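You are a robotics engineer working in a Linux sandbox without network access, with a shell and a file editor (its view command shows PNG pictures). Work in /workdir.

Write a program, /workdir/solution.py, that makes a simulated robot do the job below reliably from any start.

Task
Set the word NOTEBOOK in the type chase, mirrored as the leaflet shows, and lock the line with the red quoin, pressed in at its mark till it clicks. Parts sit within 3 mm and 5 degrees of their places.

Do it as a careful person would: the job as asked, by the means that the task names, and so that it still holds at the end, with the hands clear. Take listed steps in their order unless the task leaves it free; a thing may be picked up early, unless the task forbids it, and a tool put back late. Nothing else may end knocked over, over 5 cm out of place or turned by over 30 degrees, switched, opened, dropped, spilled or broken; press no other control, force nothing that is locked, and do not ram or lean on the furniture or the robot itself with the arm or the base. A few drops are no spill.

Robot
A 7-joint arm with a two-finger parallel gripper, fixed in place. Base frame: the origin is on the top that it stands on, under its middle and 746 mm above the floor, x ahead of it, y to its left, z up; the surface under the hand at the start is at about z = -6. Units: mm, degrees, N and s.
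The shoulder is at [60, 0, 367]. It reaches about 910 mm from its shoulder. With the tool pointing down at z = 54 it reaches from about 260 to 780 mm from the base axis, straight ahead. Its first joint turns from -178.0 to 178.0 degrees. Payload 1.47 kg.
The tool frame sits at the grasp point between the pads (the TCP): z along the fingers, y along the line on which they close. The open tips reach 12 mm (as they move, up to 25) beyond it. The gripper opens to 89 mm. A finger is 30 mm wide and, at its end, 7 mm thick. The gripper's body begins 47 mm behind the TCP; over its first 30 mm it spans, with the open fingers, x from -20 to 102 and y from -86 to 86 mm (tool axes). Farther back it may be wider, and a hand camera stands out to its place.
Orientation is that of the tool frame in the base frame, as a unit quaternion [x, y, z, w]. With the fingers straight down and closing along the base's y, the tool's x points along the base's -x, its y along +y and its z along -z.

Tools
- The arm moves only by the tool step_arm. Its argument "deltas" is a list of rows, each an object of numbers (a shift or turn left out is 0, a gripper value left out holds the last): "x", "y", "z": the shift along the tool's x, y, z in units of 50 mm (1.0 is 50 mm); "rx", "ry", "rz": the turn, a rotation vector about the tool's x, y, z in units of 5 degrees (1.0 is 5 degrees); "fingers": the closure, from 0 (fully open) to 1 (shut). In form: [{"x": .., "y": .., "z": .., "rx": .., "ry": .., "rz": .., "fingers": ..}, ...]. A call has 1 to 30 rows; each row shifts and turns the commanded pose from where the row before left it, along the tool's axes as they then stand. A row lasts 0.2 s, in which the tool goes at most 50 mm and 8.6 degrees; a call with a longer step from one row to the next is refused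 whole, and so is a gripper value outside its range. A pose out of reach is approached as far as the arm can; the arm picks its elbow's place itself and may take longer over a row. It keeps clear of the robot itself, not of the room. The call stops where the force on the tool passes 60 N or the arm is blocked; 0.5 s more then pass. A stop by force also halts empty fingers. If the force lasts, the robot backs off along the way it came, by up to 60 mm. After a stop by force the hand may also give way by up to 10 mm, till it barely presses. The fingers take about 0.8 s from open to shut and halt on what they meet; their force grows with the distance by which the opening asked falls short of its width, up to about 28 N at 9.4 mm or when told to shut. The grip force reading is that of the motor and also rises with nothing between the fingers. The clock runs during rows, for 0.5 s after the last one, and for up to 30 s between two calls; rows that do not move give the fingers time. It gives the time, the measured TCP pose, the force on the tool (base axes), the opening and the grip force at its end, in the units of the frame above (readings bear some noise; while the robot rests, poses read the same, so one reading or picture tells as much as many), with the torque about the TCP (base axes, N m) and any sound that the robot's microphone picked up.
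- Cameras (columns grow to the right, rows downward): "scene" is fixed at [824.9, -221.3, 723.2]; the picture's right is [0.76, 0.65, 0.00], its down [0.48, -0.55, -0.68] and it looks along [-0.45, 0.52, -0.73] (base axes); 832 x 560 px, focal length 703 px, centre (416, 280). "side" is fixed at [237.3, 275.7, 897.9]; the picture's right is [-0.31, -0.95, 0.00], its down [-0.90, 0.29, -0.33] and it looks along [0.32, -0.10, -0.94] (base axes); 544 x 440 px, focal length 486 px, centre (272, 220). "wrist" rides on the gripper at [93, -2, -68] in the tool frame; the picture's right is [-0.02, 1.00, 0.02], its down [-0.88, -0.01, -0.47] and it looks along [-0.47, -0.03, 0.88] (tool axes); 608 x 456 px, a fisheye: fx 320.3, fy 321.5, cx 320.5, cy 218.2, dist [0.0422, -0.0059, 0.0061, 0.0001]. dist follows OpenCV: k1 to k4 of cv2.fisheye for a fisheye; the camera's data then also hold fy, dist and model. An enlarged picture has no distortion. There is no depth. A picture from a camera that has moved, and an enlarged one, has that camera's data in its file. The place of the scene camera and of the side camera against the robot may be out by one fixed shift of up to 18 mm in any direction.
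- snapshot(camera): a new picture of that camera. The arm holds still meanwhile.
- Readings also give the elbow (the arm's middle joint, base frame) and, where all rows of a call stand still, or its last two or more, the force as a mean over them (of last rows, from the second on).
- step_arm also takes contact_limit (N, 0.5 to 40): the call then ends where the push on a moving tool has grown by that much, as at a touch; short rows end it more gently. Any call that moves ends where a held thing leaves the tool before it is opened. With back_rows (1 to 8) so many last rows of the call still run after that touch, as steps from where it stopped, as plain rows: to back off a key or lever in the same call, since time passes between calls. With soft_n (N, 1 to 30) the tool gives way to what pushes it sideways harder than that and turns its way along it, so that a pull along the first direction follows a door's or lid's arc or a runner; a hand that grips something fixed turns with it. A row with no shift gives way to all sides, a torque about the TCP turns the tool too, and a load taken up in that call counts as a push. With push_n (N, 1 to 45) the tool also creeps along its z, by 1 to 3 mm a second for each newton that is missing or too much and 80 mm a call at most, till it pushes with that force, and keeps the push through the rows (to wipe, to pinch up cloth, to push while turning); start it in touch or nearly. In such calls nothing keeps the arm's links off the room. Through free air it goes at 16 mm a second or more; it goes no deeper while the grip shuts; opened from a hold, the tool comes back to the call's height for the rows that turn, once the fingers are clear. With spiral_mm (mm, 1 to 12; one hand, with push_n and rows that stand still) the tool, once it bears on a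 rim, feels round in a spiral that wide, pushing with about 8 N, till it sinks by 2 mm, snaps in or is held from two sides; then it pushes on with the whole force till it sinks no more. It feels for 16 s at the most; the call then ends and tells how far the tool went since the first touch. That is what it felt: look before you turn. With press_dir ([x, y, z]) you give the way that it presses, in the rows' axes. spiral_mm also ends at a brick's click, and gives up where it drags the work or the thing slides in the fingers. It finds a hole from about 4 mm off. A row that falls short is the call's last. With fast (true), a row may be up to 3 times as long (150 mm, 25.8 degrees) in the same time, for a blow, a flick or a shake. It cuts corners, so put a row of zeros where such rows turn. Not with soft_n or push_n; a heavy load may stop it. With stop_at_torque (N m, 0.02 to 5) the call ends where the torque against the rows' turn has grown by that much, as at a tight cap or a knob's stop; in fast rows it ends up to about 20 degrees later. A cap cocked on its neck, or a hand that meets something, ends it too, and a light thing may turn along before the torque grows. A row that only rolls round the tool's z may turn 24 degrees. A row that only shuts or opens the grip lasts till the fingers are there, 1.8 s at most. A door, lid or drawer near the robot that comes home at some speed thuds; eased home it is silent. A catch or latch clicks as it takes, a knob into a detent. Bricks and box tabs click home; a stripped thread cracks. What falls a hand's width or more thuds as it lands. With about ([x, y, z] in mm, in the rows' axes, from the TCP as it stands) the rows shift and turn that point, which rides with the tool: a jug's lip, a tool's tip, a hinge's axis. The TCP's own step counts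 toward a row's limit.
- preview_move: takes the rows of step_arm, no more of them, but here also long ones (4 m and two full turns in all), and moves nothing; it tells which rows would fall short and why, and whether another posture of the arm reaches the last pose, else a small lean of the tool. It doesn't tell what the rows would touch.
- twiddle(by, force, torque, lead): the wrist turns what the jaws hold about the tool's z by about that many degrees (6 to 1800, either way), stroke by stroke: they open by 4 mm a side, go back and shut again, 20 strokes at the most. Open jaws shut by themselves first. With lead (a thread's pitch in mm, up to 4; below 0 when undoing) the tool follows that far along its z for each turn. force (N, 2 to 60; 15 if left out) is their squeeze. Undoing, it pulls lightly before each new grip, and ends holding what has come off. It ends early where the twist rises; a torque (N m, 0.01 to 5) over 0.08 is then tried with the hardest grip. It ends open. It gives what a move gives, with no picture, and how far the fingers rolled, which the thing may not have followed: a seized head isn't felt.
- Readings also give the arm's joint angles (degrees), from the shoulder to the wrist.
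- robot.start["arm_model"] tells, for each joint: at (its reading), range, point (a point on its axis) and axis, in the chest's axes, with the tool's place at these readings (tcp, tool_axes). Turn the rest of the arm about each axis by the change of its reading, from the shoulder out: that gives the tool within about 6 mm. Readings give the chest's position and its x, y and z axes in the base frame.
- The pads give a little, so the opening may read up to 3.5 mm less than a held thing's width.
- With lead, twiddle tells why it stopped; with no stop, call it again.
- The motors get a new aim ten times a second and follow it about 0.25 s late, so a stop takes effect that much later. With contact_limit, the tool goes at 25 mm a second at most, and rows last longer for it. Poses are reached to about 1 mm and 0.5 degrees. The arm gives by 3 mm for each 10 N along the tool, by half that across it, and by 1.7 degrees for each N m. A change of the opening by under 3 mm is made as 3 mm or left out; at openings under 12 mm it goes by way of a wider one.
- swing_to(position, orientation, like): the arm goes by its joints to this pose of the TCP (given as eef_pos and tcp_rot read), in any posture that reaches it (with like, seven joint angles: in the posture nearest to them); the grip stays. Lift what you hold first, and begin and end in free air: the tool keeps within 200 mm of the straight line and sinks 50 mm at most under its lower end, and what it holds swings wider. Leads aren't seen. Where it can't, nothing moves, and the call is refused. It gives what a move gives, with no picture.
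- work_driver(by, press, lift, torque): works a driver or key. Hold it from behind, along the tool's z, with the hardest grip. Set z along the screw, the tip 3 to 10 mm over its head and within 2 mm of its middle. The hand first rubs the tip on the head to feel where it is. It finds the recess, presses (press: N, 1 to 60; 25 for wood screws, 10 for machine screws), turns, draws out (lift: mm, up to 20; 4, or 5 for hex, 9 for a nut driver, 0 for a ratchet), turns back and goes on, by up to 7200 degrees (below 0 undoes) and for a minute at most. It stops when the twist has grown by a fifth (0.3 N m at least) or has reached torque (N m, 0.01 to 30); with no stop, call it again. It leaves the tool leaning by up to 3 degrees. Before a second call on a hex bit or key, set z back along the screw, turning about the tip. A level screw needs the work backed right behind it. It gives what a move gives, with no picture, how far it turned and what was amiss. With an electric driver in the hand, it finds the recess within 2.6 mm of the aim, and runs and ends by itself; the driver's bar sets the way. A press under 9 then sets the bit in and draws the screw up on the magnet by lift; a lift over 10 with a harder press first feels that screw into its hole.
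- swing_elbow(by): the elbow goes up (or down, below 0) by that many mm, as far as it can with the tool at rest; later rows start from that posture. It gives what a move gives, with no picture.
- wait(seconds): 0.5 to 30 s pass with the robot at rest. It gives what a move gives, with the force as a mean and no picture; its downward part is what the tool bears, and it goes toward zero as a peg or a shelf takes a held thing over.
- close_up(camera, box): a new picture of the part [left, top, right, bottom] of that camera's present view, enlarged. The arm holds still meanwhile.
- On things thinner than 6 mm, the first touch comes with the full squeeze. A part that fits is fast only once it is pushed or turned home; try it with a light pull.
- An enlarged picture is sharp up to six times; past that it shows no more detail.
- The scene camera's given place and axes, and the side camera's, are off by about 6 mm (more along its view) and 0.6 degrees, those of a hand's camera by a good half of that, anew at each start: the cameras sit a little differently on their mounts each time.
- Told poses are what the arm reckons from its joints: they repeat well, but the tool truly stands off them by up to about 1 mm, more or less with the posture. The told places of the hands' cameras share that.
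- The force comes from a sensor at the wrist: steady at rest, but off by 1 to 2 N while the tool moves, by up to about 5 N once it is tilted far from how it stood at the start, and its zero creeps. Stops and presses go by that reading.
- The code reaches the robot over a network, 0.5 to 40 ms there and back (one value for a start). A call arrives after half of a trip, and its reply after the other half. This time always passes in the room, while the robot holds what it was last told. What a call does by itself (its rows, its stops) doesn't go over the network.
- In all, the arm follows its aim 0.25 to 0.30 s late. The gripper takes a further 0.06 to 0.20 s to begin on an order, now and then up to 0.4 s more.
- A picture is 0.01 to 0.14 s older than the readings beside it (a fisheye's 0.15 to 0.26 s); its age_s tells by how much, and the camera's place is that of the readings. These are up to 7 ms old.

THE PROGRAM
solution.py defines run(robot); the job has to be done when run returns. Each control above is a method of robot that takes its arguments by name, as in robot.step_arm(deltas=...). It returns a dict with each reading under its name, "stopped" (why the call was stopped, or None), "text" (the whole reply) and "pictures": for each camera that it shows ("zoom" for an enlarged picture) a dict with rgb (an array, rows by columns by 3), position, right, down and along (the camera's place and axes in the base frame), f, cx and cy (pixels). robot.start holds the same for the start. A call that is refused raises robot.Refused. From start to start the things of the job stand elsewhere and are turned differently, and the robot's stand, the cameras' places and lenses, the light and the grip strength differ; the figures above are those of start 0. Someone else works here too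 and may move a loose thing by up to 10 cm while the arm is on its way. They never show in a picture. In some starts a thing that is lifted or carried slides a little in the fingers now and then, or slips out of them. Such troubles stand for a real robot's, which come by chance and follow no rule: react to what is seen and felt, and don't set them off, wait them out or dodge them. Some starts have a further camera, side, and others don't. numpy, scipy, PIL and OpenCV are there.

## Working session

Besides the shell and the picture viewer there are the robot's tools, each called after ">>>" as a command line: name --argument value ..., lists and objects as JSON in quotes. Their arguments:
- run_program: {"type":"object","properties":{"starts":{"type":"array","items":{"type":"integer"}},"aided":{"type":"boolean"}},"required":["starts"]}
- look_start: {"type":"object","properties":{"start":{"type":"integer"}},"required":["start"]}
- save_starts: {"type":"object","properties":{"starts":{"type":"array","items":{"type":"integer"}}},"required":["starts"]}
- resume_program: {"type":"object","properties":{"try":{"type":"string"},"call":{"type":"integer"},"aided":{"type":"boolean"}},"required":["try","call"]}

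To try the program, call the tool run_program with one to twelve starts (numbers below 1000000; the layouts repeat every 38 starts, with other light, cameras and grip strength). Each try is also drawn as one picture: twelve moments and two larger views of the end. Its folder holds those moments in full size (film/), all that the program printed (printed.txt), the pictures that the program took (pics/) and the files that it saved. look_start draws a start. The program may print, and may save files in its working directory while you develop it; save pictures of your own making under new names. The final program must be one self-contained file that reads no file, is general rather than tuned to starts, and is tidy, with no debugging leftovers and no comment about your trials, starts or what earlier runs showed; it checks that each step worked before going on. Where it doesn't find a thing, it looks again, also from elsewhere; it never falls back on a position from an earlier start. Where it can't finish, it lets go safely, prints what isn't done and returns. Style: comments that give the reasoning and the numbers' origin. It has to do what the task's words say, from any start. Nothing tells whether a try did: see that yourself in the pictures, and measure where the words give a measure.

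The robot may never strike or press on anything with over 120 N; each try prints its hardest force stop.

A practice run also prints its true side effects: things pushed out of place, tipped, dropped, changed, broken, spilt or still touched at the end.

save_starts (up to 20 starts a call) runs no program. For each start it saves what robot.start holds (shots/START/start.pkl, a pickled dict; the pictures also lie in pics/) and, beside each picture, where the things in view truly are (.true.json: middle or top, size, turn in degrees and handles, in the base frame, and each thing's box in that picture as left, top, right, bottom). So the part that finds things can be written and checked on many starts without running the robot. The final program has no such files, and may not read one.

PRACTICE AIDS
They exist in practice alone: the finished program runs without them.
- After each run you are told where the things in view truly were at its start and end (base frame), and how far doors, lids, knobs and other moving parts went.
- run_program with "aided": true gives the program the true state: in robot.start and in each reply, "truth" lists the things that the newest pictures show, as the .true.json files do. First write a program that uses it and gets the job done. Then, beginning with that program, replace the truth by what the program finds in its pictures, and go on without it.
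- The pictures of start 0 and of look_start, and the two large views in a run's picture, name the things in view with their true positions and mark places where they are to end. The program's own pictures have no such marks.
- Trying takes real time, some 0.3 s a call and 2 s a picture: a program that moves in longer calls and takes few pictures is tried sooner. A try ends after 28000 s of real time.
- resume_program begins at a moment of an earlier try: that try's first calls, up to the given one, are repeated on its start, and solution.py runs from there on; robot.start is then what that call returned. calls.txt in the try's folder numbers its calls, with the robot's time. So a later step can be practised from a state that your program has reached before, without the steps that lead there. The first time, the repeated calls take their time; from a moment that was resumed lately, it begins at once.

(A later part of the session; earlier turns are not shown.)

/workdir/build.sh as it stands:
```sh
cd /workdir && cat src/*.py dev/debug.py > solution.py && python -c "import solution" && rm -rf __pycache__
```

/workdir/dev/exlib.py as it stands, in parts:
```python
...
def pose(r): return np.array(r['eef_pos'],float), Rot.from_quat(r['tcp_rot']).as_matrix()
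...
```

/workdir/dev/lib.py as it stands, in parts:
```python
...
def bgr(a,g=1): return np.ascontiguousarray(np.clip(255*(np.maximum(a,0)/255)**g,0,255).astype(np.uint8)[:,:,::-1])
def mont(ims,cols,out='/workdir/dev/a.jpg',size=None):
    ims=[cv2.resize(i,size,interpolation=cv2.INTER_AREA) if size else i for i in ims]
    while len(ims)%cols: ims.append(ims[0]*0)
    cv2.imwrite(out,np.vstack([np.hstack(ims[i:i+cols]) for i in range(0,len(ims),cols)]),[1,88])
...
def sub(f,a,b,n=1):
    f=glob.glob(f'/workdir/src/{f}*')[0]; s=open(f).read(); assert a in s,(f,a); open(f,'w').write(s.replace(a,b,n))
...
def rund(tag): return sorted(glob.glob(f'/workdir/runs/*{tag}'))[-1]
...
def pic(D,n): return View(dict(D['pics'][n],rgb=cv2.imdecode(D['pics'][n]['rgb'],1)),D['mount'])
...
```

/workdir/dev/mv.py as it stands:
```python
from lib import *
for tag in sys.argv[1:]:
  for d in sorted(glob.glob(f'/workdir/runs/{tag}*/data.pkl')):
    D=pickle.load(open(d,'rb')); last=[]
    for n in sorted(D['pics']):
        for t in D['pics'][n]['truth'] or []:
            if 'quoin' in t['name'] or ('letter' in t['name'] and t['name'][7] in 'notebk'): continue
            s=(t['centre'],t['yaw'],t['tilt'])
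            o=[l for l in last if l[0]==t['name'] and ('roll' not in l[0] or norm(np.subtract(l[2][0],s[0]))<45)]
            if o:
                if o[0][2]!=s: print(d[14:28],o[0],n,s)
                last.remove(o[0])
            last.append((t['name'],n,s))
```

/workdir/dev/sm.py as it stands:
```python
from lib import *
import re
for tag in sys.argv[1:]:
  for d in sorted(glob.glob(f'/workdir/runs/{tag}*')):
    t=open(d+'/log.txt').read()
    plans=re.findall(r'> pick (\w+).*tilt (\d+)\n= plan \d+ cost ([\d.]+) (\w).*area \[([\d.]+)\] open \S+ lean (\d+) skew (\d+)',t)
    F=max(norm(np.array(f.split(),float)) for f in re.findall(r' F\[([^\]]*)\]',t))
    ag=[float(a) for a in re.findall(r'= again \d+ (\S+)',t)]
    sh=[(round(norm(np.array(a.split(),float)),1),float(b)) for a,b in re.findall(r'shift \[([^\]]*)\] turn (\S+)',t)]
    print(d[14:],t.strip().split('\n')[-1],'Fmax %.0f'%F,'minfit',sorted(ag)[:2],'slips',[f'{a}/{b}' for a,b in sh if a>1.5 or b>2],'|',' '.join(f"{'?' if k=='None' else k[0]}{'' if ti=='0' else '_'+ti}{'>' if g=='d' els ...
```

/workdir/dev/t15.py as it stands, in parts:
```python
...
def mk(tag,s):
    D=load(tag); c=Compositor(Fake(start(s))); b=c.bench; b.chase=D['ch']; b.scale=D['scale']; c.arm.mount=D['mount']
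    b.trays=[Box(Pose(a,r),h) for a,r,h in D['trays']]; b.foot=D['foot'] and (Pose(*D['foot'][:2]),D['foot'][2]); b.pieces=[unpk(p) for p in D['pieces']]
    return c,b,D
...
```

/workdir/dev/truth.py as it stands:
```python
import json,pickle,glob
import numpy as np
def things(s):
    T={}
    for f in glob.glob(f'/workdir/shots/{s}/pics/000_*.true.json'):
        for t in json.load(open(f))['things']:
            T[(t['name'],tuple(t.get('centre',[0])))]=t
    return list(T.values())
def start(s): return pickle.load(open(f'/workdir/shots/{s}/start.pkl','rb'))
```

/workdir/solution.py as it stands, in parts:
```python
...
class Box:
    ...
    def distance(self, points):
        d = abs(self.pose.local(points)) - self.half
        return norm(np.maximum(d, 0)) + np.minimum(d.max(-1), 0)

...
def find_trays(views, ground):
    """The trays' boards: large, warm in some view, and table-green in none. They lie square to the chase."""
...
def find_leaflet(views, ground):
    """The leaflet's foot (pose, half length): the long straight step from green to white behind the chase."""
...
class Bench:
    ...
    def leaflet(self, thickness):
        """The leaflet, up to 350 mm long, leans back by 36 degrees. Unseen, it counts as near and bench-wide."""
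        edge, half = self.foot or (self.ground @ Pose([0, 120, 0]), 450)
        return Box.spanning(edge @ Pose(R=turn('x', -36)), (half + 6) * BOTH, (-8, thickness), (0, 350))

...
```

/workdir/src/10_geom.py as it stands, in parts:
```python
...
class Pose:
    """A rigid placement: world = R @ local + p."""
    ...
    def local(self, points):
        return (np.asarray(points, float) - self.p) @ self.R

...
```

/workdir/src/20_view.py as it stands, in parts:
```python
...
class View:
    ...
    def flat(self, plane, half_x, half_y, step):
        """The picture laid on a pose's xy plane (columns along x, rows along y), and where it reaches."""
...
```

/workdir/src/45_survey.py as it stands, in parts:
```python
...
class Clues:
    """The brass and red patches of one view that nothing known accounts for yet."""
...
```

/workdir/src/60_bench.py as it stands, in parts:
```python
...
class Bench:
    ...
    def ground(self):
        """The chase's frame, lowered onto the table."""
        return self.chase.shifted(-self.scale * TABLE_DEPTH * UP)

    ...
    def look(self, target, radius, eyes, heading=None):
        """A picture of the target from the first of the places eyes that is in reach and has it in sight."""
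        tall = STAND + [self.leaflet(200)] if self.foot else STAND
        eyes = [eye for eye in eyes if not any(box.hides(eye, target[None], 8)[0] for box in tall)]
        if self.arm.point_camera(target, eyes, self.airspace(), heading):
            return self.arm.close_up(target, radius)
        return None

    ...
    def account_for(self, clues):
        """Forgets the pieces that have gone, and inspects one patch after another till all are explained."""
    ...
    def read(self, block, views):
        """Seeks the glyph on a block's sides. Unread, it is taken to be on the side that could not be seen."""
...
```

View /workdir/dev/a.jpg

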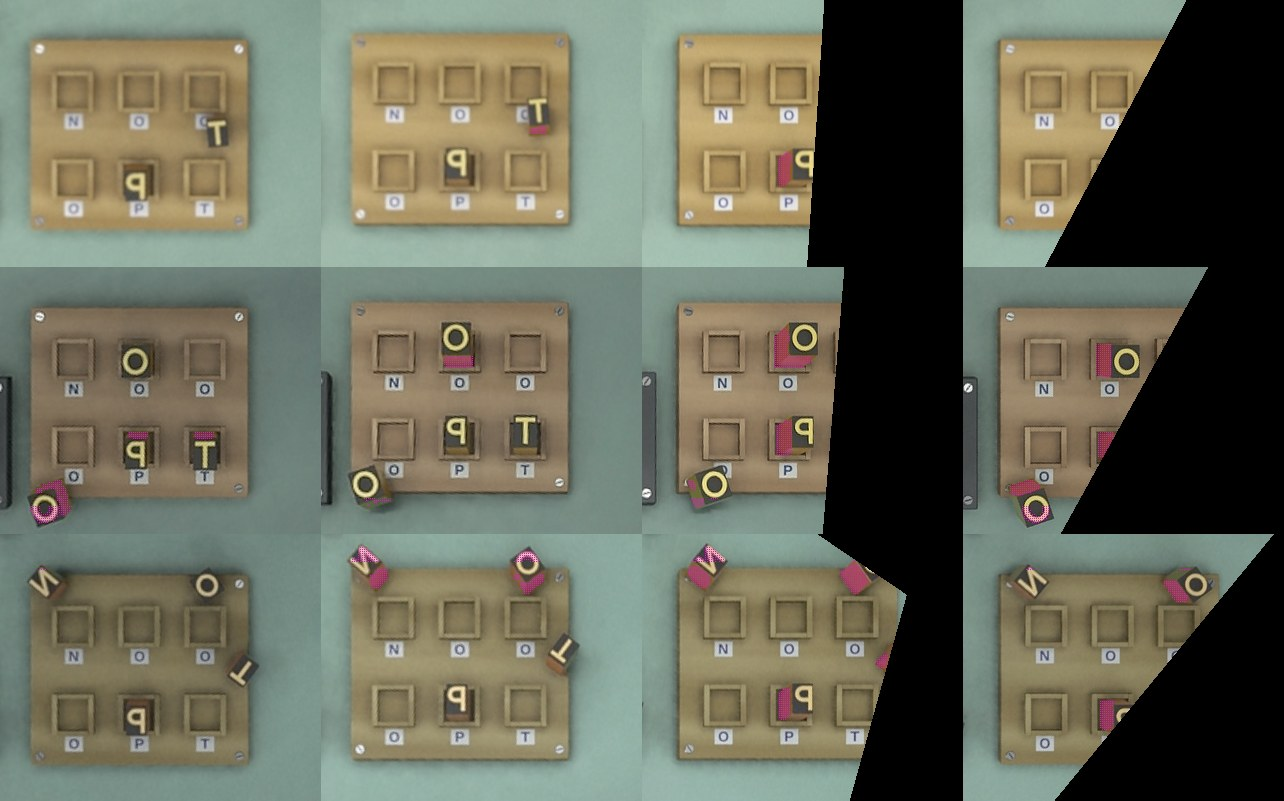

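```bash
cd /workdir/dev && cat > p33.py <<'E'
from lib import sub
sub('60','''        self.account_for([Clues(view, ground, self.trays, self.rails) for view in views])
''','''        # An upright letter on wood is told by its brass sides, which show only from aslant.
        for tray in self.trays:
            views.append(self.look(tray.pose.p, 150, [ground([0, y, 320]) for y in (0, -80, 80)]))
        self.account_for([Clues(view, ground, self.trays, self.rails) for view in views if view])
''')
E
python p33.py; cd ..; sh build.sh; grep -h '< survey' runs/02[01]*/log.txt | python -c "
import sys,re
for l in sys.stdin:
    t=re.findall(r'array\(\[([^\]]*)\]\), array\(\[([^\]]*) 7\.8\]',l)
    if len(t)!=2: print(t)
"; sed -n '/def survey/,/def note/p' src/60_bench.py | head -30
```

```text
[('-214.5,   30. ,  -29. ', '81. , 70.5, '), ('214.5,  29.3, -29. ', '81. , 71.2, '), ('-35.2, 251.2, -29. ', '29.2, 41.2, ')]
[('-213.8,   30. ,  -28.8', '80.2, 70.5, '), ('214.5,  30. , -28.8', '81. , 70.5, '), ('-73.5, 247.5, -28.8', '37.5, 40.5, ')]
[('-214.5,   30.7,  -30.8', '81. , 71.2, '), ('213. ,  30. , -30.8', '81. , 70.5, '), (' 19.5, 276. , -30.8', '129. ,  88.5,  '), ('-172.5,  251.2,  -30.8', '27. , 56.2, ')]
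[('-214.5,   30.7,  -30.8', '81. , 71.2, '), ('213. ,  30. , -30.8', '81. , 70.5, '), (' 19.5, 276. , -30.8', '129. ,  88.5,  '), ('-172.5,  251.2,  -30.8', '27. , 56.2, ')]
[('-214.5,   30. ,  -29.8', '81. , 70.5, '), ('214.5,  30. , -29.8', '81. , 70.5, '), ('-61.5, 269.2, -29.8', '39. , 39.8, '), (' 39. , 331.5, -29.8', '37.5, 36. , ')]
[('214.5,  29.2, -31.1', '81. , 69.8, '), ('-213.7,   30.8,  -31.1', '80.2, 69.8, '), ('-76.5, 271.5, -31.1', '31.5, 40.5, ')]
    def survey(self, attempt=0):
        """Looks over the bench and inspects whatever is new. Each attempt looks from other places."""
        ground, views = self.ground, []
        aside = turn('z', 110 * attempt) @ [min(45 * attempt, 110), 0, 0]
        for x, y in ((400, 220), (260, 70), (260, -110), (30, -110), (-190, -90), (-190, 110), (30, 90)):
            target = np.array([x, y, 10]) + aside
            eyes = [ground(target * share + height * UP) for share in (1, 0.75, 0.5, 0.2) for height in (400, 470)]
            if self.arm.point_camera(ground(target), eyes, self.airspace()):
                views.append(self.arm.close_up(ground(target), 300))
        # The stand's deck overhangs the table: what lies near it shows only from aside.
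        for bearing in (-25, 35):
            target = turn('z', bearing) @ [210, 0, 0]
            views.append(self.look(target, 200, [target * reach + 330 * UP for reach in (1.8, 1.5)]))
        views = [view for view in views if view]
        if not views:
            raise Trouble('the bench cannot be seen')
        if len(self.trays) < 2 or not self.foot:
            self.trays, self.foot = find_trays(views, ground), find_leaflet(views, ground)
        # An upright letter on wood is told by its brass sides, which show only from aslant.
        for tray in self.trays:
            views.append(self.look(tray.pose.p, 150, [ground([0, y, 320]) for y in (0, -80, 80)]))
        self.account_for([Clues(view, ground, self.trays, self.rails) for view in views if view])

    def account_for(self, clues):
        """Forgets the pieces that have gone, and inspects one patch after another till all are explained."""
        def explain(box, margin):
            for each in clues:
                each.explain(box, margin)

        self.pieces = [piece for piece in self.pieces       # those in the channel are checked by close-ups instead
```

```bash
cd /workdir/dev && cat > p34.py <<'E'
from lib import sub
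sub('60','''            self.trays, self.foot = find_trays(views, ground), find_leaflet(views, ground)
''','''            self.foot = find_leaflet(views, ground)
            self.trays = [tray for tray in find_trays(views, ground) if self.leaflet(200).distance(tray.pose.p) > 0]
''')
E
python p34.py; cd ..; sh build.sh; python -m pyflakes solution.py 2>&1 | head -5
```

```text
python3.13: No module named pyflakes
```

>>> run_program --starts '[2027,2011,2013,2022,2024,2025,2026,2028,2029,2035,2036,2003]' --aided true

```text
start 2027: the program ran to its end; ended at 659 s after 509 calls; force stops 0; side effects: none; picture: runs/022_start2027/film.png
truly, at the start (base frame, mm): letter n type middle [586.0, 156.0, 6.0], turned -81.0 degrees; letter o type middle [607.0, 274.0, 6.0], turned -72.0 degrees; letter t type middle [659.0, 172.0, 6.0], turned 103.0 degrees; letter e type middle [200.0, -52.0, 6.0], turned -31.0 degrees; letter b type middle [194.0, 145.0, 16.0], turned -6.0 degrees; letter o type middle [731.0, 172.0, 6.0], turned -23.0 degrees; letter o type middle [536.0, 18.0, 16.0], turned 62.0 degrees; letter k type middle [195.0, 11.0, 4.0], turned 9.0 degrees; locking quoin middle [430.0, 146.0, 3.0], turned -40.0 degrees
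truly, at the end (base frame, mm): letter n type middle [471.0, 52.0, 29.0], turned 174.0 degrees; letter o type middle [387.0, 62.0, 29.0], turned -6.0 degrees; letter t type middle [435.0, 57.0, 29.0], turned -6.0 degrees; letter e type middle [420.0, 58.0, 29.0], turned -6.0 degrees; letter b type middle [405.0, 60.0, 29.0], turned -6.0 degrees; letter o type middle [368.0, 64.0, 29.0], turned -6.0 degrees; letter o type middle [453.0, 55.0, 29.0], turned -6.0 degrees; letter k type middle [349.0, 66.0, 29.0], turned -6.0 degrees; locking quoin middle [330.0, 68.0, 36.0], turned 174.0 degrees; letter d type middle [242.0, 140.0, 16.0], turned -6.0 degrees; letter l type middle [235.0, 76.0, 15.0], turned -6.0 degrees; letter p type middle [614.0, 37.0, 16.0], turned -6.0 degrees; leaflet middle [342.0, 356.0, 125.0], turned -5.0 degrees; letter a type middle [146.0, 150.0, 16.0], turned -6.0 degrees
Looking again: the fingers did not shut squarely on T.
NOTEBOOK is set and the quoin has clicked home.

start 2011: the program ran to its end; ended at 558 s after 433 calls; force stops 0; side effects: none; picture: runs/022_start2011/film.png
truly, at the start (base frame, mm): letter n type middle [550.0, 209.0, 17.0], turned 63.0 degrees; letter o type middle [591.0, 219.0, 17.0], turned 11.0 degrees; letter t type middle [731.0, 111.0, 7.0], turned 156.0 degrees; letter e type middle [145.0, 179.0, 17.0], turned 2.0 degrees; letter b type middle [152.0, 282.0, 4.0], turned 4.0 degrees; letter o type middle [657.0, 212.0, 17.0], turned 22.0 degrees; letter o type middle [506.0, 45.0, 7.0], turned 176.0 degrees; letter k type middle [189.0, 194.0, 17.0], turned 0.0 degrees; locking quoin middle [440.0, 301.0, 4.0], turned 144.0 degrees; letter p type middle [619.0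, 182.0, 18.0], turned -14.0 degrees; letter l type middle [236.0, 159.0, 19.0], turned 3.0 degrees; letter d type middle [232.0, 223.0, 19.0], turned 3.0 degrees
truly, at the end (base frame, mm): letter n type middle [466.0, 175.0, 27.0], turned 3.0 degrees; letter o type middle [390.0, 171.0, 27.0], turned 3.0 degrees; letter t type middle [433.0, 173.0, 27.0], turned 3.0 degrees; letter e type middle [420.0, 172.0, 27.0], turned 3.0 degrees; letter b type middle [406.0, 171.0, 27.0], turned 3.0 degrees; letter o type middle [373.0, 169.0, 27.0], turned 4.0 degrees; letter o type middle [449.0, 174.0, 27.0], turned -177.0 degrees; letter k type middle [356.0, 168.0, 27.0], turned 4.0 degrees; locking quoin middle [339.0, 167.0, 33.0], turned 4.0 degrees; letter d type middle [232.0, 223.0, 19.0], turned 3.0 degrees; leaflet middle [363.0, 440.0, 125.0], turned 2.0 degrees; letter l type middle [236.0, 159.0, 19.0], turned 3.0 degrees; letter p type middle [619.0, 182.0, 18.0], turned -14.0 degrees; letter a type middle [136.0, 217.0, 18.0], turned 3.0 degrees
NOTEBOOK is set and the quoin has clicked home.

start 2013: the program ran to its end; ended at 681 s after 514 calls; force stops 0; side effects: none; picture: runs/022_start2013/film.png
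truly, at the start (base frame, mm): letter n type middle [472.0, -29.0, 6.0], turned -83.0 degrees; letter o type middle [656.0, -99.0, 6.0], turned -15.0 degrees; letter t type middle [660.0, -280.0, 2.0], turned 74.0 degrees; letter e type middle [194.0, 81.0, 16.0], turned -39.0 degrees; letter b type middle [324.0, 178.0, 6.0], turned -42.0 degrees; letter o type middle [706.0, -226.0, 4.0], turned 133.0 degrees; letter o type middle [501.0, -137.0, 17.0], turned 80.0 degrees; letter k type middle [248.0, 78.0, 16.0], turned -24.0 degrees; locking quoin middle [414.0, 17.0, 2.0], turned -60.0 degrees; leaflet middle [579.0, 135.0, 128.0], turned -39.0 degrees; letter d type middle [309.0, 69.0, 15.0], turned -39.0 degrees; letter l type middle [268.0, 20.0, 15.0], turned -39.0 degrees; letter p type middle [563.0, -223.0, 16.0], turned -39.0 degrees; letter a type middle [235.0, 130.0, 16.0], turned -39.0 degrees
truly, at the end (base frame, mm): letter n type middle [453.0, -130.0, 29.0], turned -39.0 degrees; letter o type middle [387.0, -76.0, 29.0], turned -40.0 degrees; letter t type middle [425.0, -107.0, 29.0], turned -39.0 degrees; letter e type middle [413.0, -97.0, 29.0], turned -39.0 degrees; letter b type middle [401.0, -87.0, 29.0], turned -40.0 degrees; letter o type middle [373.0, -63.0, 29.0], turned -40.0 degrees; letter o type middle [438.0, -118.0, 29.0], turned -39.0 degrees; letter k type middle [358.0, -52.0, 29.0], turned -40.0 degrees; locking quoin middle [344.0, -40.0, 36.0], turned 139.0 degrees; letter d type middle [309.0, 69.0, 15.0], turned -39.0 degrees; letter l type middle [268.0, 20.0, 15.0], turned -39.0 degrees; leaflet middle [579.0, 135.0, 128.0], turned -39.0 degrees; letter p type middle [563.0, -223.0, 16.0], turned -39.0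 degrees; letter a type middle [235.0, 130.0, 16.0], turned -39.0 degrees
NOTEBOOK is set and the quoin has clicked home.

start 2022: the program ran to its end; ended at 1135 s after 919 calls; force stops 0; side effects: none; picture: runs/022_start2022/film.png
truly, at the start (base frame, mm): letter n type middle [453.0, 251.0, 11.0], turned 100.0 degrees; letter o type middle [665.0, 195.0, 21.0], turned -2.0 degrees; letter t type middle [712.0, 129.0, 21.0], turned -2.0 degrees; letter e type middle [186.0, 144.0, 21.0], turned -2.0 degrees; letter b type middle [232.0, 177.0, 21.0], turned 132.0 degrees; letter o type middle [728.0, 358.0, 11.0], turned -61.0 degrees; letter o type middle [601.0, 96.0, 21.0], turned -163.0 degrees; letter k type middle [212.0, 86.0, 10.0], turned -39.0 degrees; locking quoin middle [515.0, 291.0, 8.0], turned 73.0 degrees; letter l type middle [282.0, 141.0, 20.0], turned -2.0 degrees; letter d type middle [284.0, 205.0, 20.0], turned -2.0 degrees; letter a type middle [188.0, 208.0, 21.0], turned -2.0 degrees; leaflet middle [467.0, 426.0, 126.0], turned -1.0 degrees; letter p type middle [664.0, 131.0, 21.0], turned -2.0 degrees
truly, at the end (base frame, mm): letter n type middle [522.0, 137.0, 35.0], turned -2.0 degrees; letter o type middle [434.0, 139.0, 35.0], turned -2.0 degrees; letter t type middle [485.0, 138.0, 35.0], turned -2.0 degrees; letter e type middle [469.0, 138.0, 35.0], turned -2.0 degrees; letter b type middle [453.0, 139.0, 35.0], turned -2.0 degrees; letter o type middle [414.0, 140.0, 35.0], turned -2.0 degrees; letter o type middle [503.0, 137.0, 35.0], turned 178.0 degrees; letter k type middle [394.0, 140.0, 35.0], turned -2.0 degrees; locking quoin middle [375.0, 141.0, 42.0], turned 179.0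 degrees; letter l type middle [282.0, 141.0, 20.0], turned -2.0 degrees; letter d type middle [284.0, 205.0, 20.0], turned -2.0 degrees; letter a type middle [188.0, 208.0, 21.0], turned -2.0 degrees; leaflet middle [467.0, 426.0, 126.0], turned -1.0 degrees; letter p type middle [664.0, 131.0, 21.0], turned -2.0 degrees
Looking again: O slipped out of the fingers.
Looking again: K slipped out of the fingers.
Looking again: K slipped out of the fingers.
Looking again: a block slipped out of the fingers.
Looking again: K slipped out of the fingers.
Looking again: the hand did not get clear.
Looking again: quoin slipped out of the fingers.
NOTEBOOK is set and the quoin has clicked home.

start 2024: the program ran to its end; ended at 683 s after 541 calls; force stops 0; side effects: none; picture: runs/022_start2024/film.png
truly, at the start (base frame, mm): letter n type middle [631.0, 410.0, 12.0], turned 101.0 degrees; letter o type middle [679.0, 288.0, 22.0], turned 31.0 degrees; letter t type middle [728.0, 136.0, 8.0], turned -170.0 degrees; letter e type middle [217.0, 142.0, 12.0], turned -133.0 degrees; letter b type middle [246.0, 281.0, 22.0], turned -3.0 degrees; letter o type middle [782.0, 195.0, 10.0], turned -145.0 degrees; letter o type middle [623.0, 196.0, 22.0], turned -3.0 degrees; letter k type middle [242.0, 218.0, 22.0], turned -3.0 degrees; locking quoin middle [445.0, 295.0, 8.0], turned 145.0 degrees; leaflet middle [399.0, 438.0, 126.0], turned -7.0 degrees; letter l type middle [290.0, 215.0, 22.0], turned -3.0 degrees; letter d type middle [293.0, 279.0, 21.0], turned -3.0 degrees; letter p type middle [673.0, 193.0, 22.0], turned 8.0 degrees; letter a type middle [198.0, 284.0, 21.0], turned -3.0 degrees
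truly, at the end (base frame, mm): letter n type middle [529.0, 203.0, 36.0], turned 177.0 degrees; letter o type middle [442.0, 208.0, 36.0], turned 177.0 degrees; letter t type middle [492.0, 205.0, 36.0], turned -3.0 degrees; letter e type middle [477.0, 206.0, 36.0], turned -3.0 degrees; letter b type middle [461.0, 207.0, 36.0], turned -3.0 degrees; letter o type middle [422.0, 209.0, 36.0], turned -3.0 degrees; letter o type middle [510.0, 204.0, 36.0], turned -3.0 degrees; letter k type middle [403.0, 210.0, 36.0], turned -3.0 degrees; locking quoin middle [384.0, 212.0, 42.0], turned 177.0 degrees; letter l type middle [290.0, 215.0, 22.0], turned -3.0 degrees; letter d type middle [293.0, 279.0, 21.0], turned -3.0 degrees; letter a type middle [198.0, 284.0, 21.0], turned -3.0 degrees; leaflet middle [399.0, 438.0, 126.0], turned -7.0 degrees; letter p type middle [673.0, 193.0, 22.0], turned 8.0 degrees
Looking again: O is not where it was.
NOTEBOOK is set and the quoin has clicked home.

start 2025: the program ran to its end; ended at 1170 s after 864 calls; force stops 0; side effects: none; picture: runs/022_start2025/film.png
truly, at the start (base frame, mm): letter n type middle [649.0, 322.0, 4.0], turned -48.0 degrees; letter o type middle [698.0, 302.0, 4.0], turned 69.0 degrees; letter t type middle [723.0, 219.0, 14.0], turned -95.0 degrees; letter e type middle [245.0, 231.0, 14.0], turned 3.0 degrees; letter b type middle [278.0, 334.0, 1.0], turned -18.0 degrees; letter o type middle [765.0, 377.0, 4.0], turned 128.0 degrees; letter o type middle [624.0, 218.0, 14.0], turned 130.0 degrees; letter k type middle [251.0, 84.0, 4.0], turned -92.0 degrees; locking quoin middle [428.0, 286.0, 1.0], turned 18.0 degrees; letter l type middle [306.0,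 203.0, 14.0], turned -3.0 degrees; letter p type middle [686.0, 185.0, 14.0], turned -10.0 degrees; letter d type middle [311.0, 265.0, 14.0], turned -4.0 degrees
truly, at the end (base frame, mm): letter n type middle [542.0, 194.0, 26.0], turned 177.0 degrees; letter o type middle [460.0, 198.0, 26.0], turned 178.0 degrees; letter t type middle [507.0, 196.0, 26.0], turned -2.0 degrees; letter e type middle [492.0, 196.0, 26.0], turned -2.0 degrees; letter b type middle [477.0, 197.0, 26.0], turned -2.0 degrees; letter o type middle [765.0, 377.0, 4.0], turned 128.0 degrees; letter o type middle [524.0, 195.0, 26.0], turned 177.0 degrees; letter k type middle [251.0, 84.0, 4.0], turned -92.0 degrees; locking quoin middle [428.0, 286.0, 1.0], turned 18.0 degrees; leaflet middle [511.0, 483.0, 128.0], turned -2.0 degrees; letter p type middle [686.0, 185.0, 14.0], turned -10.0 degrees; stamping foil roll middle [939.0, 443.0, 46.0], turned 14.0 degrees; letter d type middle [311.0, 265.0, 14.0], turned -4.0 degrees; letter l type middle [306.0, 203.0, 14.0], turned -3.0 degrees
Looking again: no way to grip O.
Looking again: no way to grip O.
Looking again: no way to grip O.
Looking again: no way to grip O.
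Looking again: no way to grip O.
Looking again: no way to grip O.
Looking again: no way to grip O.
Looking again: no way to grip O.
Looking again: no way to grip O.
Looking again: O was not found.
Looking again: O was not found.
Looking again: no way to grip O.
Gave up: no way to grip O. Not done: O, K, quoin, pressing the quoin home.

start 2026: the program ran to its end; ended at 527 s after 407 calls; force stops 0; side effects: none; picture: runs/022_start2026/film.png
truly, at the start (base frame, mm): letter n type middle [575.0, 274.0, 17.0], turned 77.0 degrees; letter o type middle [630.0, 242.0, 17.0], turned -4.0 degrees; letter t type middle [678.0, 207.0, 17.0], turned -9.0 degrees; letter e type middle [148.0, 213.0, 17.0], turned -4.0 degrees; letter b type middle [201.0, 274.0, 17.0], turned -4.0 degrees; letter o type middle [746.0, 184.0, 7.0], turned 59.0 degrees; letter o type middle [458.0, 26.0, 7.0], turned -166.0 degrees; letter k type middle [196.0, 146.0, 7.0], turned 72.0 degrees; locking quoin middle [459.0, 336.0, 3.0], turned 110.0 degrees; letter d type middle [249.0, 270.0, 17.0], turned -4.0 degrees; letter l type middle [247.0, 205.0, 17.0], turned -12.0 degrees; letter a type middle [153.0, 277.0, 17.0], turned -4.0 degrees; leaflet middle [464.0, 477.0, 126.0], turned -7.0 degrees; letter p type middle [625.0, 179.0, 16.0], turned -4.0 degrees
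truly, at the end (base frame, mm): letter n type middle [481.0, 191.0, 30.0], turned 176.0 degrees; letter o type middle [397.0, 197.0, 30.0], turned -4.0 degrees; letter t type middle [445.0, 194.0, 30.0], turned -4.0 degrees; letter e type middle [430.0, 195.0, 30.0], turned -4.0 degrees; letter b type middle [415.0, 196.0, 30.0], turned -4.0 degrees; letter o type middle [378.0, 198.0, 30.0], turned -4.0 degrees; letter o type middle [462.0, 193.0, 30.0], turned 176.0 degrees; letter k type middle [359.0, 200.0, 30.0], turned -4.0 degrees; locking quoin middle [340.0, 201.0, 36.0], turned 176.0 degrees; letter l type middle [247.0, 205.0, 17.0], turned -12.0 degrees; letter d type middle [249.0, 270.0, 17.0], turned -4.0 degrees; leaflet middle [464.0, 477.0, 126.0], turned -7.0 degrees; letter p type middle [625.0, 179.0, 16.0], turned -4.0 degrees; letter a type middle [153.0, 277.0, 17.0], turned -4.0 degrees
NOTEBOOK is set and the quoin has clicked home.

start 2028: the program ran to its end; ended at 785 s after 608 calls; force stops 0; side effects: none; picture: runs/022_start2028/film.png
truly, at the start (base frame, mm): letter n type middle [405.0, -483.0, 4.0], turned -158.0 degrees; letter o type middle [476.0, -539.0, 5.0], turned -31.0 degrees; letter t type middle [278.0, -666.0, 4.0], turned 127.0 degrees; letter e type middle [283.0, -118.0, 15.0], turned -83.0 degrees; letter b type middle [417.0, -141.0, 2.0], turned -81.0 degrees; letter o type middle [501.0, -664.0, 5.0], turned -110.0 degrees; letter o type middle [309.0, -520.0, 15.0], turned -101.0 degrees; letter k type middle [320.0, -161.0, 15.0], turned -86.0 degrees; locking quoin middle [428.0, -368.0, 2.0], turned -80.0 degrees; letter d type middle [358.0, -206.0, 16.0], turned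 -83.0 degrees; letter l type middle [294.0, -213.0, 15.0], turned -83.0 degrees; leaflet middle [592.0, -366.0, 124.0], turned -80.0 degrees; letter a type middle [347.0, -110.0, 16.0], turned -83.0 degrees; letter p type middle [338.0, -593.0, 17.0], turned -83.0 degrees
truly, at the end (base frame, mm): letter n type middle [322.0, -443.0, 26.0], turned 97.0 degrees; letter o type middle [314.0, -366.0, 26.0], turned -84.0 degrees; letter t type middle [319.0, -410.0, 26.0], turned -83.0 degrees; letter e type middle [317.0, -396.0, 26.0], turned -83.0 degrees; letter b type middle [315.0, -382.0, 26.0], turned -83.0 degrees; letter o type middle [312.0, -349.0, 26.0], turned -84.0 degrees; letter o type middle [321.0, -426.0, 26.0], turned -83.0 degrees; letter k type middle [310.0, -331.0, 26.0], turned -84.0 degrees; locking quoin middle [308.0, -315.0, 32.0], turned -85.0 degrees; letter l type middle [294.0, -213.0, 15.0], turned -83.0 degrees; letter d type middle [358.0, -206.0, 16.0], turned -83.0 degrees; leaflet middle [592.0, -366.0, 124.0], turned -80.0 degrees; letter p type middle [338.0, -593.0, 17.0], turned -83.0 degrees
Looking again: B was not found.
NOTEBOOK is set and the quoin has clicked home.

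start 2029: the program ran to its end; ended at 633 s after 489 calls; force stops 0; side effects: none; picture: runs/022_start2029/film.png
truly, at the start (base frame, mm): letter n type middle [641.0, -104.0, 10.0], turned 170.0 degrees; letter o type middle [695.0, -247.0, 20.0], turned -46.0 degrees; letter t type middle [587.0, -303.0, 10.0], turned -172.0 degrees; letter e type middle [338.0, 44.0, 20.0], turned -44.0 degrees; letter b type middle [484.0, 71.0, 9.0], turned 124.0 degrees; letter o type middle [792.0, -254.0, 20.0], turned 21.0 degrees; letter o type middle [544.0, -336.0, 10.0], turned -170.0 degrees; letter k type middle [402.0, 33.0, 20.0], turned -149.0 degrees; locking quoin middle [526.0, -6.0, 6.0], turned 41.0 degrees; letter l type middle [408.0, -22.0, 20.0], turned -44.0 degrees; letter d type middle [452.0, 24.0, 19.0], turned -44.0 degrees; letter a type middle [383.0, 91.0, 20.0], turned -44.0 degrees
truly, at the end (base frame, mm): letter n type middle [576.0, -182.0, 31.0], turned 136.0 degrees; letter o type middle [564.0, -170.0, 31.0], turned -44.0 degrees; letter t type middle [552.0, -159.0, 31.0], turned -44.0 degrees; letter e type middle [542.0, -149.0, 31.0], turned -44.0 degrees; letter b type middle [532.0, -139.0, 31.0], turned -44.0 degrees; letter o type middle [507.0, -115.0, 31.0], turned 136.0 degrees; letter o type middle [520.0, -127.0, 31.0], turned 136.0 degrees; letter k type middle [494.0, -103.0, 31.0], turned -44.0 degrees; locking quoin middle [482.0, -91.0, 37.0], turned 136.0 degrees; letter l type middle [408.0, -22.0, 20.0], turned -44.0 degrees; letter d type middle [452.0, 24.0, 19.0], turned -44.0 degrees; letter a type middle [383.0, 91.0, 20.0], turned -44.0 degrees; leaflet middle [753.0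, -5.0, 140.0], turned -41.0 degrees; letter p type middle [683.0, -287.0, 21.0], turned -44.0 degrees
Looking again: O was not found.
NOTEBOOK is set and the quoin has clicked home.

start 2035: the program ran to its end; ended at 598 s after 461 calls; force stops 0; side effects: none; picture: runs/022_start2035/film.png
truly, at the start (base frame, mm): letter n type middle [509.0, 202.0, -2.0], turned -44.0 degrees; letter o type middle [610.0, 188.0, 12.0], turned 1.0 degrees; letter t type middle [664.0, 148.0, 12.0], turned 91.0 degrees; letter e type middle [194.0, 147.0, 12.0], turned -12.0 degrees; letter b type middle [317.0, 186.0, 2.0], turned -115.0 degrees; letter o type middle [750.0, 191.0, 2.0], turned 59.0 degrees; letter o type middle [492.0, 19.0, 2.0], turned 133.0 degrees; letter k type middle [185.0, 83.0, 12.0], turned 93.0 degrees; locking quoin middle [367.0, 238.0, -2.0], turned -25.0 degrees; letter p type middle [611.0, 125.0, 12.0], turned 1.0 degrees
truly, at the end (base frame, mm): letter n type middle [462.0, 125.0, 23.0], turned -179.0 degrees; letter o type middle [382.0, 123.0, 23.0], turned 1.0 degrees; letter t type middle [428.0, 124.0, 23.0], turned 1.0 degrees; letter e type middle [414.0, 124.0, 23.0], turned 1.0 degrees; letter b type middle [399.0, 123.0, 23.0], turned 1.0 degrees; letter o type middle [364.0, 123.0, 23.0], turned 1.0 degrees; letter o type middle [445.0, 124.0, 23.0], turned -179.0 degrees; letter k type middle [346.0, 123.0, 23.0], turned 1.0 degrees; locking quoin middle [329.0, 122.0, 29.0], turned -179.0 degrees; leaflet middle [383.0, 395.0, 127.0], turned 3.0 degrees; letter d type middle [228.0, 183.0, 12.0], turned 1.0 degrees; letter l type middle [229.0, 119.0, 12.0], turned 1.0 degrees; letter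 p type middle [611.0, 125.0, 12.0], turned 1.0 degrees; letter a type middle [132.0, 182.0, 11.0], turned 1.0 degrees
NOTEBOOK is set and the quoin has clicked home.

start 2036: the program ran to its end; ended at 996 s after 791 calls; force stops 0; side effects: none; picture: runs/022_start2036/film.png
truly, at the start (base frame, mm): letter n type middle [530.0, 351.0, 4.0], turned -97.0 degrees; letter o type middle [627.0, 254.0, 14.0], turned -7.0 degrees; letter t type middle [747.0, 295.0, 4.0], turned 21.0 degrees; letter e type middle [145.0, 249.0, 14.0], turned -7.0 degrees; letter b type middle [188.0, 397.0, 4.0], turned 155.0 degrees; letter o type middle [699.0, 354.0, 4.0], turned 7.0 degrees; letter o type middle [578.0, 169.0, 14.0], turned -108.0 degrees; letter k type middle [181.0, 92.0, 4.0], turned -97.0 degrees; locking quoin middle [429.0, 291.0, 0.0], turned 139.0 degrees; letter p type middle [619.0, 191.0, 14.0], turned -7.0 degrees
truly, at the end (base frame, mm): letter n type middle [471.0, 211.0, 25.0], turned -7.0 degrees; letter o type middle [393.0, 220.0, 25.0], turned -7.0 degrees; letter t type middle [438.0, 215.0, 25.0], turned -7.0 degrees; letter e type middle [424.0, 216.0, 25.0], turned -7.0 degrees; letter b type middle [410.0, 218.0, 25.0], turned -7.0 degrees; letter o type middle [376.0, 222.0, 25.0], turned 173.0 degrees; letter o type middle [454.0, 213.0, 25.0], turned 173.0 degrees; letter k type middle [359.0, 224.0, 25.0], turned -7.0 degrees; locking quoin middle [342.0, 227.0, 31.0], turned 173.0 degrees; letter p type middle [619.0, 191.0, 14.0], turned -7.0 degrees; letter l type middle [237.0, 237.0, 15.0], turned -17.0 degrees; letter d type middle [248.0, 301.0, 14.0], turned -7.0 degrees; letter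 a type middle [153.0, 312.0, 14.0], turned -7.0 degrees; leaflet middle [431.0, 504.0, 133.0], turned -8.0 degrees
Looking again: N slipped out of the fingers.
Looking again: E slipped out of the fingers.
Looking again: B slipped out of the fingers.
Looking again: B slipped out of the fingers.
Looking again: O slipped out of the fingers.
NOTEBOOK is set and the quoin has clicked home.

start 2003: the program ran to its end; ended at 986 s after 794 calls; force stops 0; side effects: none; picture: runs/022_start2003/film.png
truly, at the start (base frame, mm): letter n type middle [555.0, 374.0, 6.0], turned 13.0 degrees; letter o type middle [538.0, 330.0, 6.0], turned 11.0 degrees; letter t type middle [720.0, 246.0, 16.0], turned 1.0 degrees; letter e type middle [207.0, 269.0, 16.0], turned -15.0 degrees; letter b type middle [235.0, 307.0, 16.0], turned -4.0 degrees; letter o type middle [612.0, 374.0, 6.0], turned -24.0 degrees; letter o type middle [487.0, 293.0, 6.0], turned -8.0 degrees; letter k type middle [324.0, 77.0, 6.0], turned -8.0 degrees; locking quoin middle [485.0, 340.0, 3.0], turned -33.0 degrees; letter l type middle [279.0, 240.0, 17.0], turned -4.0 degrees; letter d type middle [284.0, 303.0, 17.0], turned -4.0 degrees; letter a type middle [188.0, 310.0, 16.0], turned -4.0 degrees
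truly, at the end (base frame, mm): letter n type middle [510.0, 226.0, 27.0], turned -4.0 degrees; letter o type middle [493.0, 227.0, 27.0], turned -4.0 degrees; letter t type middle [477.0, 228.0, 27.0], turned -4.0 degrees; letter e type middle [464.0, 229.0, 27.0], turned -4.0 degrees; letter b type middle [450.0, 230.0, 27.0], turned -4.0 degrees; letter o type middle [416.0, 232.0, 27.0], turned 176.0 degrees; letter o type middle [433.0, 231.0, 27.0], turned -4.0 degrees; letter k type middle [399.0, 233.0, 27.0], turned -4.0 degrees; locking quoin middle [382.0, 235.0, 33.0], turned -4.0 degrees; letter l type middle [279.0, 240.0, 17.0], turned -4.0 degrees; letter d type middle [284.0, 303.0, 17.0], turned -4.0 degrees; letter a type middle [188.0, 310.0, 16.0], turned -4.0 degrees; letter p type middle [661.0, 214.0, 17.0], turned -4.0 degrees; leaflet middle [512.0, 516.0, 121.0], turned -4.0 degrees
Looking again: N slipped out of the fingers.
Looking again: the fingers did not shut squarely on a block.
Looking again: N slipped out of the fingers.
Looking again: K slipped out of the fingers.
NOTEBOOK is set and the quoin has clicked home.
```

```bash
cd /workdir && python dev/mv.py 022; python dev/sm.py 022 | cut -c1-250 | grep -e 2025 -e 2028 -e 2029 -e 2022; grep -m1 -B22 "TROUBLE in pick OutOf" runs/022_start2025/log.txt | grep -v wait | cut -c1-260 | tail -14; for t in 2025 2028 2029; do grep -m1 '< survey' runs/022_start$t/log.txt | sed 's/array//g; s/  */ /g' | cut -c1-520; done;  grep -A6 'pick O at \[ *2[6-9]' runs/019_start125/log.txt | cut -c1-200 | head -8
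```

```text
022_start2022 real 1170 cpu 142 Fmax 10 minfit [0.82, 0.83] slips ['1.0/3.4', '0.3/3.3'] | N> O> T> E> B> O> O.s22 O_90.35 O> K_90. K_89.34 K_90. K> ?_180.40 K_90.40 K_90.35 K> q_90>45 q> q_90>30 q> [('6}', 'snap')] REF 16
022_start2025 real 1264 cpu 270 Fmax 5 minfit [0.85, 0.85] slips [] | N> O> T> E> B_90. B> O> [] REF 2
022_start2028 real 856 cpu 117 Fmax 22 minfit [0.77, 0.78] slips ['0.1/4.7'] | N_90.35 N> O> T_90. T> E> B_90. B> O> O.30 O> K> q_90>50 q_1> [('20}', 'snap')] REF 7
022_start2029 real 809 cpu 160 Fmax 13 minfit [0.8, 0.81] slips [] | N> O> T> E> B_90. B> O> O> K> q_90>30 q> [('10}', 'snap')] REF 3
  #284 swing t370 [-22.7   0.   69.8] F[-0.5 -0.  -1.1] o21.3 g21.4    [ 27.  20.   0. 135.  -0.  24.  30.]
  #286 pic
= again 286 0.97 O at [-13.7   0.3  41.3] yaw 179.8 tilt 0 d [-0.3  0.5 -0.6] TRUE o err [-1.1 -0.3 -0.2] tilt 1
= load [ 8.7 -0.  28.2] shift [-0.3  0.   0.6] turn 0.2
  #288 step_ t372 [-25.1   0.2  56. ] F[-0.5  0.1 -0.9] o21.3 g20.3    
  #289 step_ t373 [-25.3   0.   43.5] F[-0.5 -0.  -0.9] o21.3 g21.0 {'contact_limit': 8}   
  #290 step_ t376 [-25.    0.4  27.9] F[-0.3  0.4  2.3] o21.3 g21.2 {'contact_limit': 6}   
  #292 step_ t379 [-22.6  -0.3  28.3] F[-3.3  0.1 -0.6] o21.3 g20.8 {'contact_limit': 4}   
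  #293 step_ t380 [-21.1  -0.   28.4] F[-0.4 -0.1 -0.2] o25.5 g0.0    
  #294 step_ t382 [-21.2  -0.1  79.1] F[-0.3 -0.2 -0.2] o25.5 g0.1    
  #296 pic
= again 296 0.99 O at [-14.   -0.2  -0.2] yaw 179.8 tilt 0 d [-0.5 -0.2  0. ] TRUE o err [-1.5 -0.8  0.2] tilt 0
> pick O at [283.8 191.9 -22.1] yaw 130.9 tilt 0
! TROUBLE in pick OutOfReach('no way to grip O')
< survey (['quoin', 'B', 'K', 'O', 'L', 'N', 'A', 'E', 'P', 'T', 'D', 'O', 'O'], [(([454.7, 262.3, -32.8]), ([ 45., 45., 260.])), (([454.2, 263.7, -32.8]), ([ 45., 45., 260.])), (([-213.7, 30. , -30.1]), ([80.2, 70.5, 7.8])), (([215.2, 30. , -30.1]), ([80.2, 70.5, 7.8]))], (([ 50.2, 188.5, -32.8]), np.float64(246.75)))
< survey (['quoin', 'T', 'O', 'N', 'D', 'O', 'K', 'A', 'P', 'E', 'O', 'L'], [(([375.5, 294.6, -30.8]), ([ 45., 45., 260.])), (([374.4, 293.8, -30.8]), ([ 45., 45., 260.])), (([379.1, 291. , -30.8]), ([ 45., 45., 260.])), (([382.9, 291.2, -30.8]), ([ 45., 45., 260.])), (([-213.7, 30. , -28.1]), ([80.2, 70.5, 7.8])), (([212.3, 27.8, -28.1]), ([80.2, 69.8, 7.8]))], (([ 22.7, 182.4, -30.8]), np.float64(207.75)))
< survey (['quoin', 'B', 'L', 'D', 'N', 'K', 'O', 'A', 'E', 'P', 'O', 'T'], [(([388.8, 321.7, -31.3]), ([ 45., 45., 260.])), (([569. , 365.9, -31.3]), ([ 45., 45., 260.])), (([389.4, 320.7, -31.3]), ([ 45., 45., 260.])), (([267.6, 96.9, -12.9]), ([16., 16., 13.])), (([-213.8, 30. , -28.6]), ([80.2, 70.5, 7.8])), (([215.2, 30. , -28.6]), ([80.2, 70.5, 7.8]))], (([ 73.4, 147.5, -31.3]), np.float64(228.0)))
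> pick O at [283.3 192.5 -22.7] yaw 130.6 tilt 0
= plan 9 cost 2.61 table piece in tool [-7.   0.  24.7] area [186.9] open 28.2 lean 40 skew 12 cpu 1.1
  #296 swing t384 [276.7 184.7  51. ] F[0.1 0.2 0.6] o26.5 g0.1    [ 27.  69.   1.  63.  54.  17. -71.]
  #298 step_ t384 [277.3 184.2  50.7] F[-0.1  0.2  0.8] o26.5 g0.0    
  #299 wait t385 [277.3 184.3  50.7] F[-0.5 -0.1  0.6] o26.5 g0.1    
  #300 pic
= again 300 0.99 O at [283.2 191.9 -22.5] yaw 130.6 tilt 0 d [-0.1 -0.6  0.1] TRUE o err [ 0.  -0.5 -0.1] tilt 0
```

```bash
cd /workdir/dev && cat > t39.py <<'E'
from t15 import *
ims=[]
for tag,at in (('022_start2025',(250,190)),('022_start2028',(-230,140)),('022_start2029',(270,100))):
    c,b,D=mk(tag,10); log=open(rund(tag)+'/log.txt').read()
    m=re.search(r'> survey \d+\n(.*?)\n[<>!]',log,re.S)
    ns=[int(x) for x in re.findall(r'#(\d+) pic',m[1])]; row=[]
    print([(t['name'][:9],b.chase.local(t['centre']).round(),t['size']) for n in ns for t in D['pics'][n]['truth'] if t['name'] in('leaflet','letter b type')][-2:])
    for n in ns:
        v=pic(D,n); e=Clues(v,b.ground,b.trays,b.rails); pl=b.ground@Pose([*at,0]); im,seen=v.flat(pl,100,100,0.8); im=bgr(im*seen[...,None],0.8)
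        for x in (pl.local(e.points[e.open])[:,:2]+[100,100])/0.8:
            if 0<=x[0]<250 and 0<=x[1]<250: im[int(x[1]),int(x[0])]=(255,0,255)
        row.append((seen.mean(),im[::-1]))
    ims+=[i for _,i in sorted(row,key=lambda r:-r[0])[:5]]
mont(ims,5)
E
python t39.py; grep -A22 'inspect \[267.6' ../runs/022_start2029/log.txt | grep -v wait | cut -c1-150; grep '> inspect' ../runs/022_start2028/log.txt | head -14 | tr '\n' ' '; grep '< survey' ../runs/022_start2028/log.txt | sed 's/array//g; s/  */ /g' | tail -1 | cut -c300-
```

```text
[('letter b ', array([-200.,  128.,  -25.]), [16.0, 21.0, 24.0]), ('leaflet', array([ 26., 288., 102.]), [430.0, 197.0, 272.0])]
[('letter b ', array([-225.,  129.,  -23.]), [15.0, 20.0, 22.0]), ('leaflet', array([ 19., 277.,  99.]), [411.0, 188.0, 260.0])]
[('letter b ', array([-176.,  119.,  -21.]), [16.0, 20.0, 22.0]), ('leaflet', array([ 71., 250., 110.]), [447.0, 205.0, 282.0])]
> inspect [267.6  96.9 -12.9] False
< inspect None
> inspect [-161.5   -2.7  -10.3] False
  #81 swing t135 [-167.   148.7  200. ] F[ 0.9 -0.2 -1.2] o19.4 g0.1    [ 28.  13.   0. 122. -44.  64.   5.]
  #82 swing t137 [-148.9  -85.1   87.8] F[0.  0.  0.3] o19.4 g0.2    [-14.   2.  -5. 156.  11.  27.   6.]
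  #84 pic
  #85 swing t140 [-231.3   23.8   84.6] F[ 0.4  0.3 -0.3] o19.4 g0.0    [  1.   2.   8. 158. -20.  22.   6.]
  #87 pic
= fit 5 2 0.93 L at [-166.9   -1.4  -10. ] yaw 0.3 tilt 1 TRUE l err [-0.6 -0.1  1.1] tilt 0
< inspect L at [-166.8   -1.4  -10.1] yaw 0.4 tilt 0
> inspect [-160.    59.5  -10.3] False
  #88 swing t143 [-134.4  -24.5   84.1] F[0.6 0.1 0.1] o19.4 g0.0    [-12.   8.   1. 150.  15.  25.  -2.]
  #90 pic
  #91 swing t145 [-228.4   75.9   88. ] F[ 0.6 -0.1 -0.2] o19.4 g0.1    [ 13.   8.   1. 148. -12.  28.  -8.]
  #93 pic
= fit 10 2 0.91 D at [-166.9   62.4  -12.2] yaw 0.4 tilt 0 TRUE d err [-0.5 -0.  -0.2] tilt 0
< inspect D at [-166.8   62.3  -12.3] yaw 0.5 tilt 0
> inspect [ 57.8 100.3 -18.3] False
  #94 swing t150 [59.  23.3 84.3] F[0.1 0.1 0.2] o19.4 g0.0    [-19.  37.   0. 101.   5.  48.  23.]
> inspect [ -1.1 108.5 -17.8] True > inspect [-222.3  125.4  -17.8] False > inspect [279.5 -68.  -17.8] False > inspect [300.7 149.5 -17.8] False > inspect [113.4  75.9 -17.8] False > inspect [-161.5   60.1   -9.8] False > inspect [178.5 138.  -17.8] False > inspect [-209.2   28.9   -9.8] False > inspect [-255.    60.9   -9.8] False > inspect [208.8  -1.4  -9.8] False > inspect [-256.8   -2.5   -9.8] False > inspect [138.6 -18.1 -12.1] False > inspect [-161.3   -1.7   -9.8] False > inspect [ -0.4 110.3 -17.8] True  ([80.2, 70.5, 7.8])), (([212.3, 27.8, -28.1]), ([80.2, 69.8, 7.8]))], (([ 22.7, 182.4, -30.8]), np.float64(207.75)))
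```

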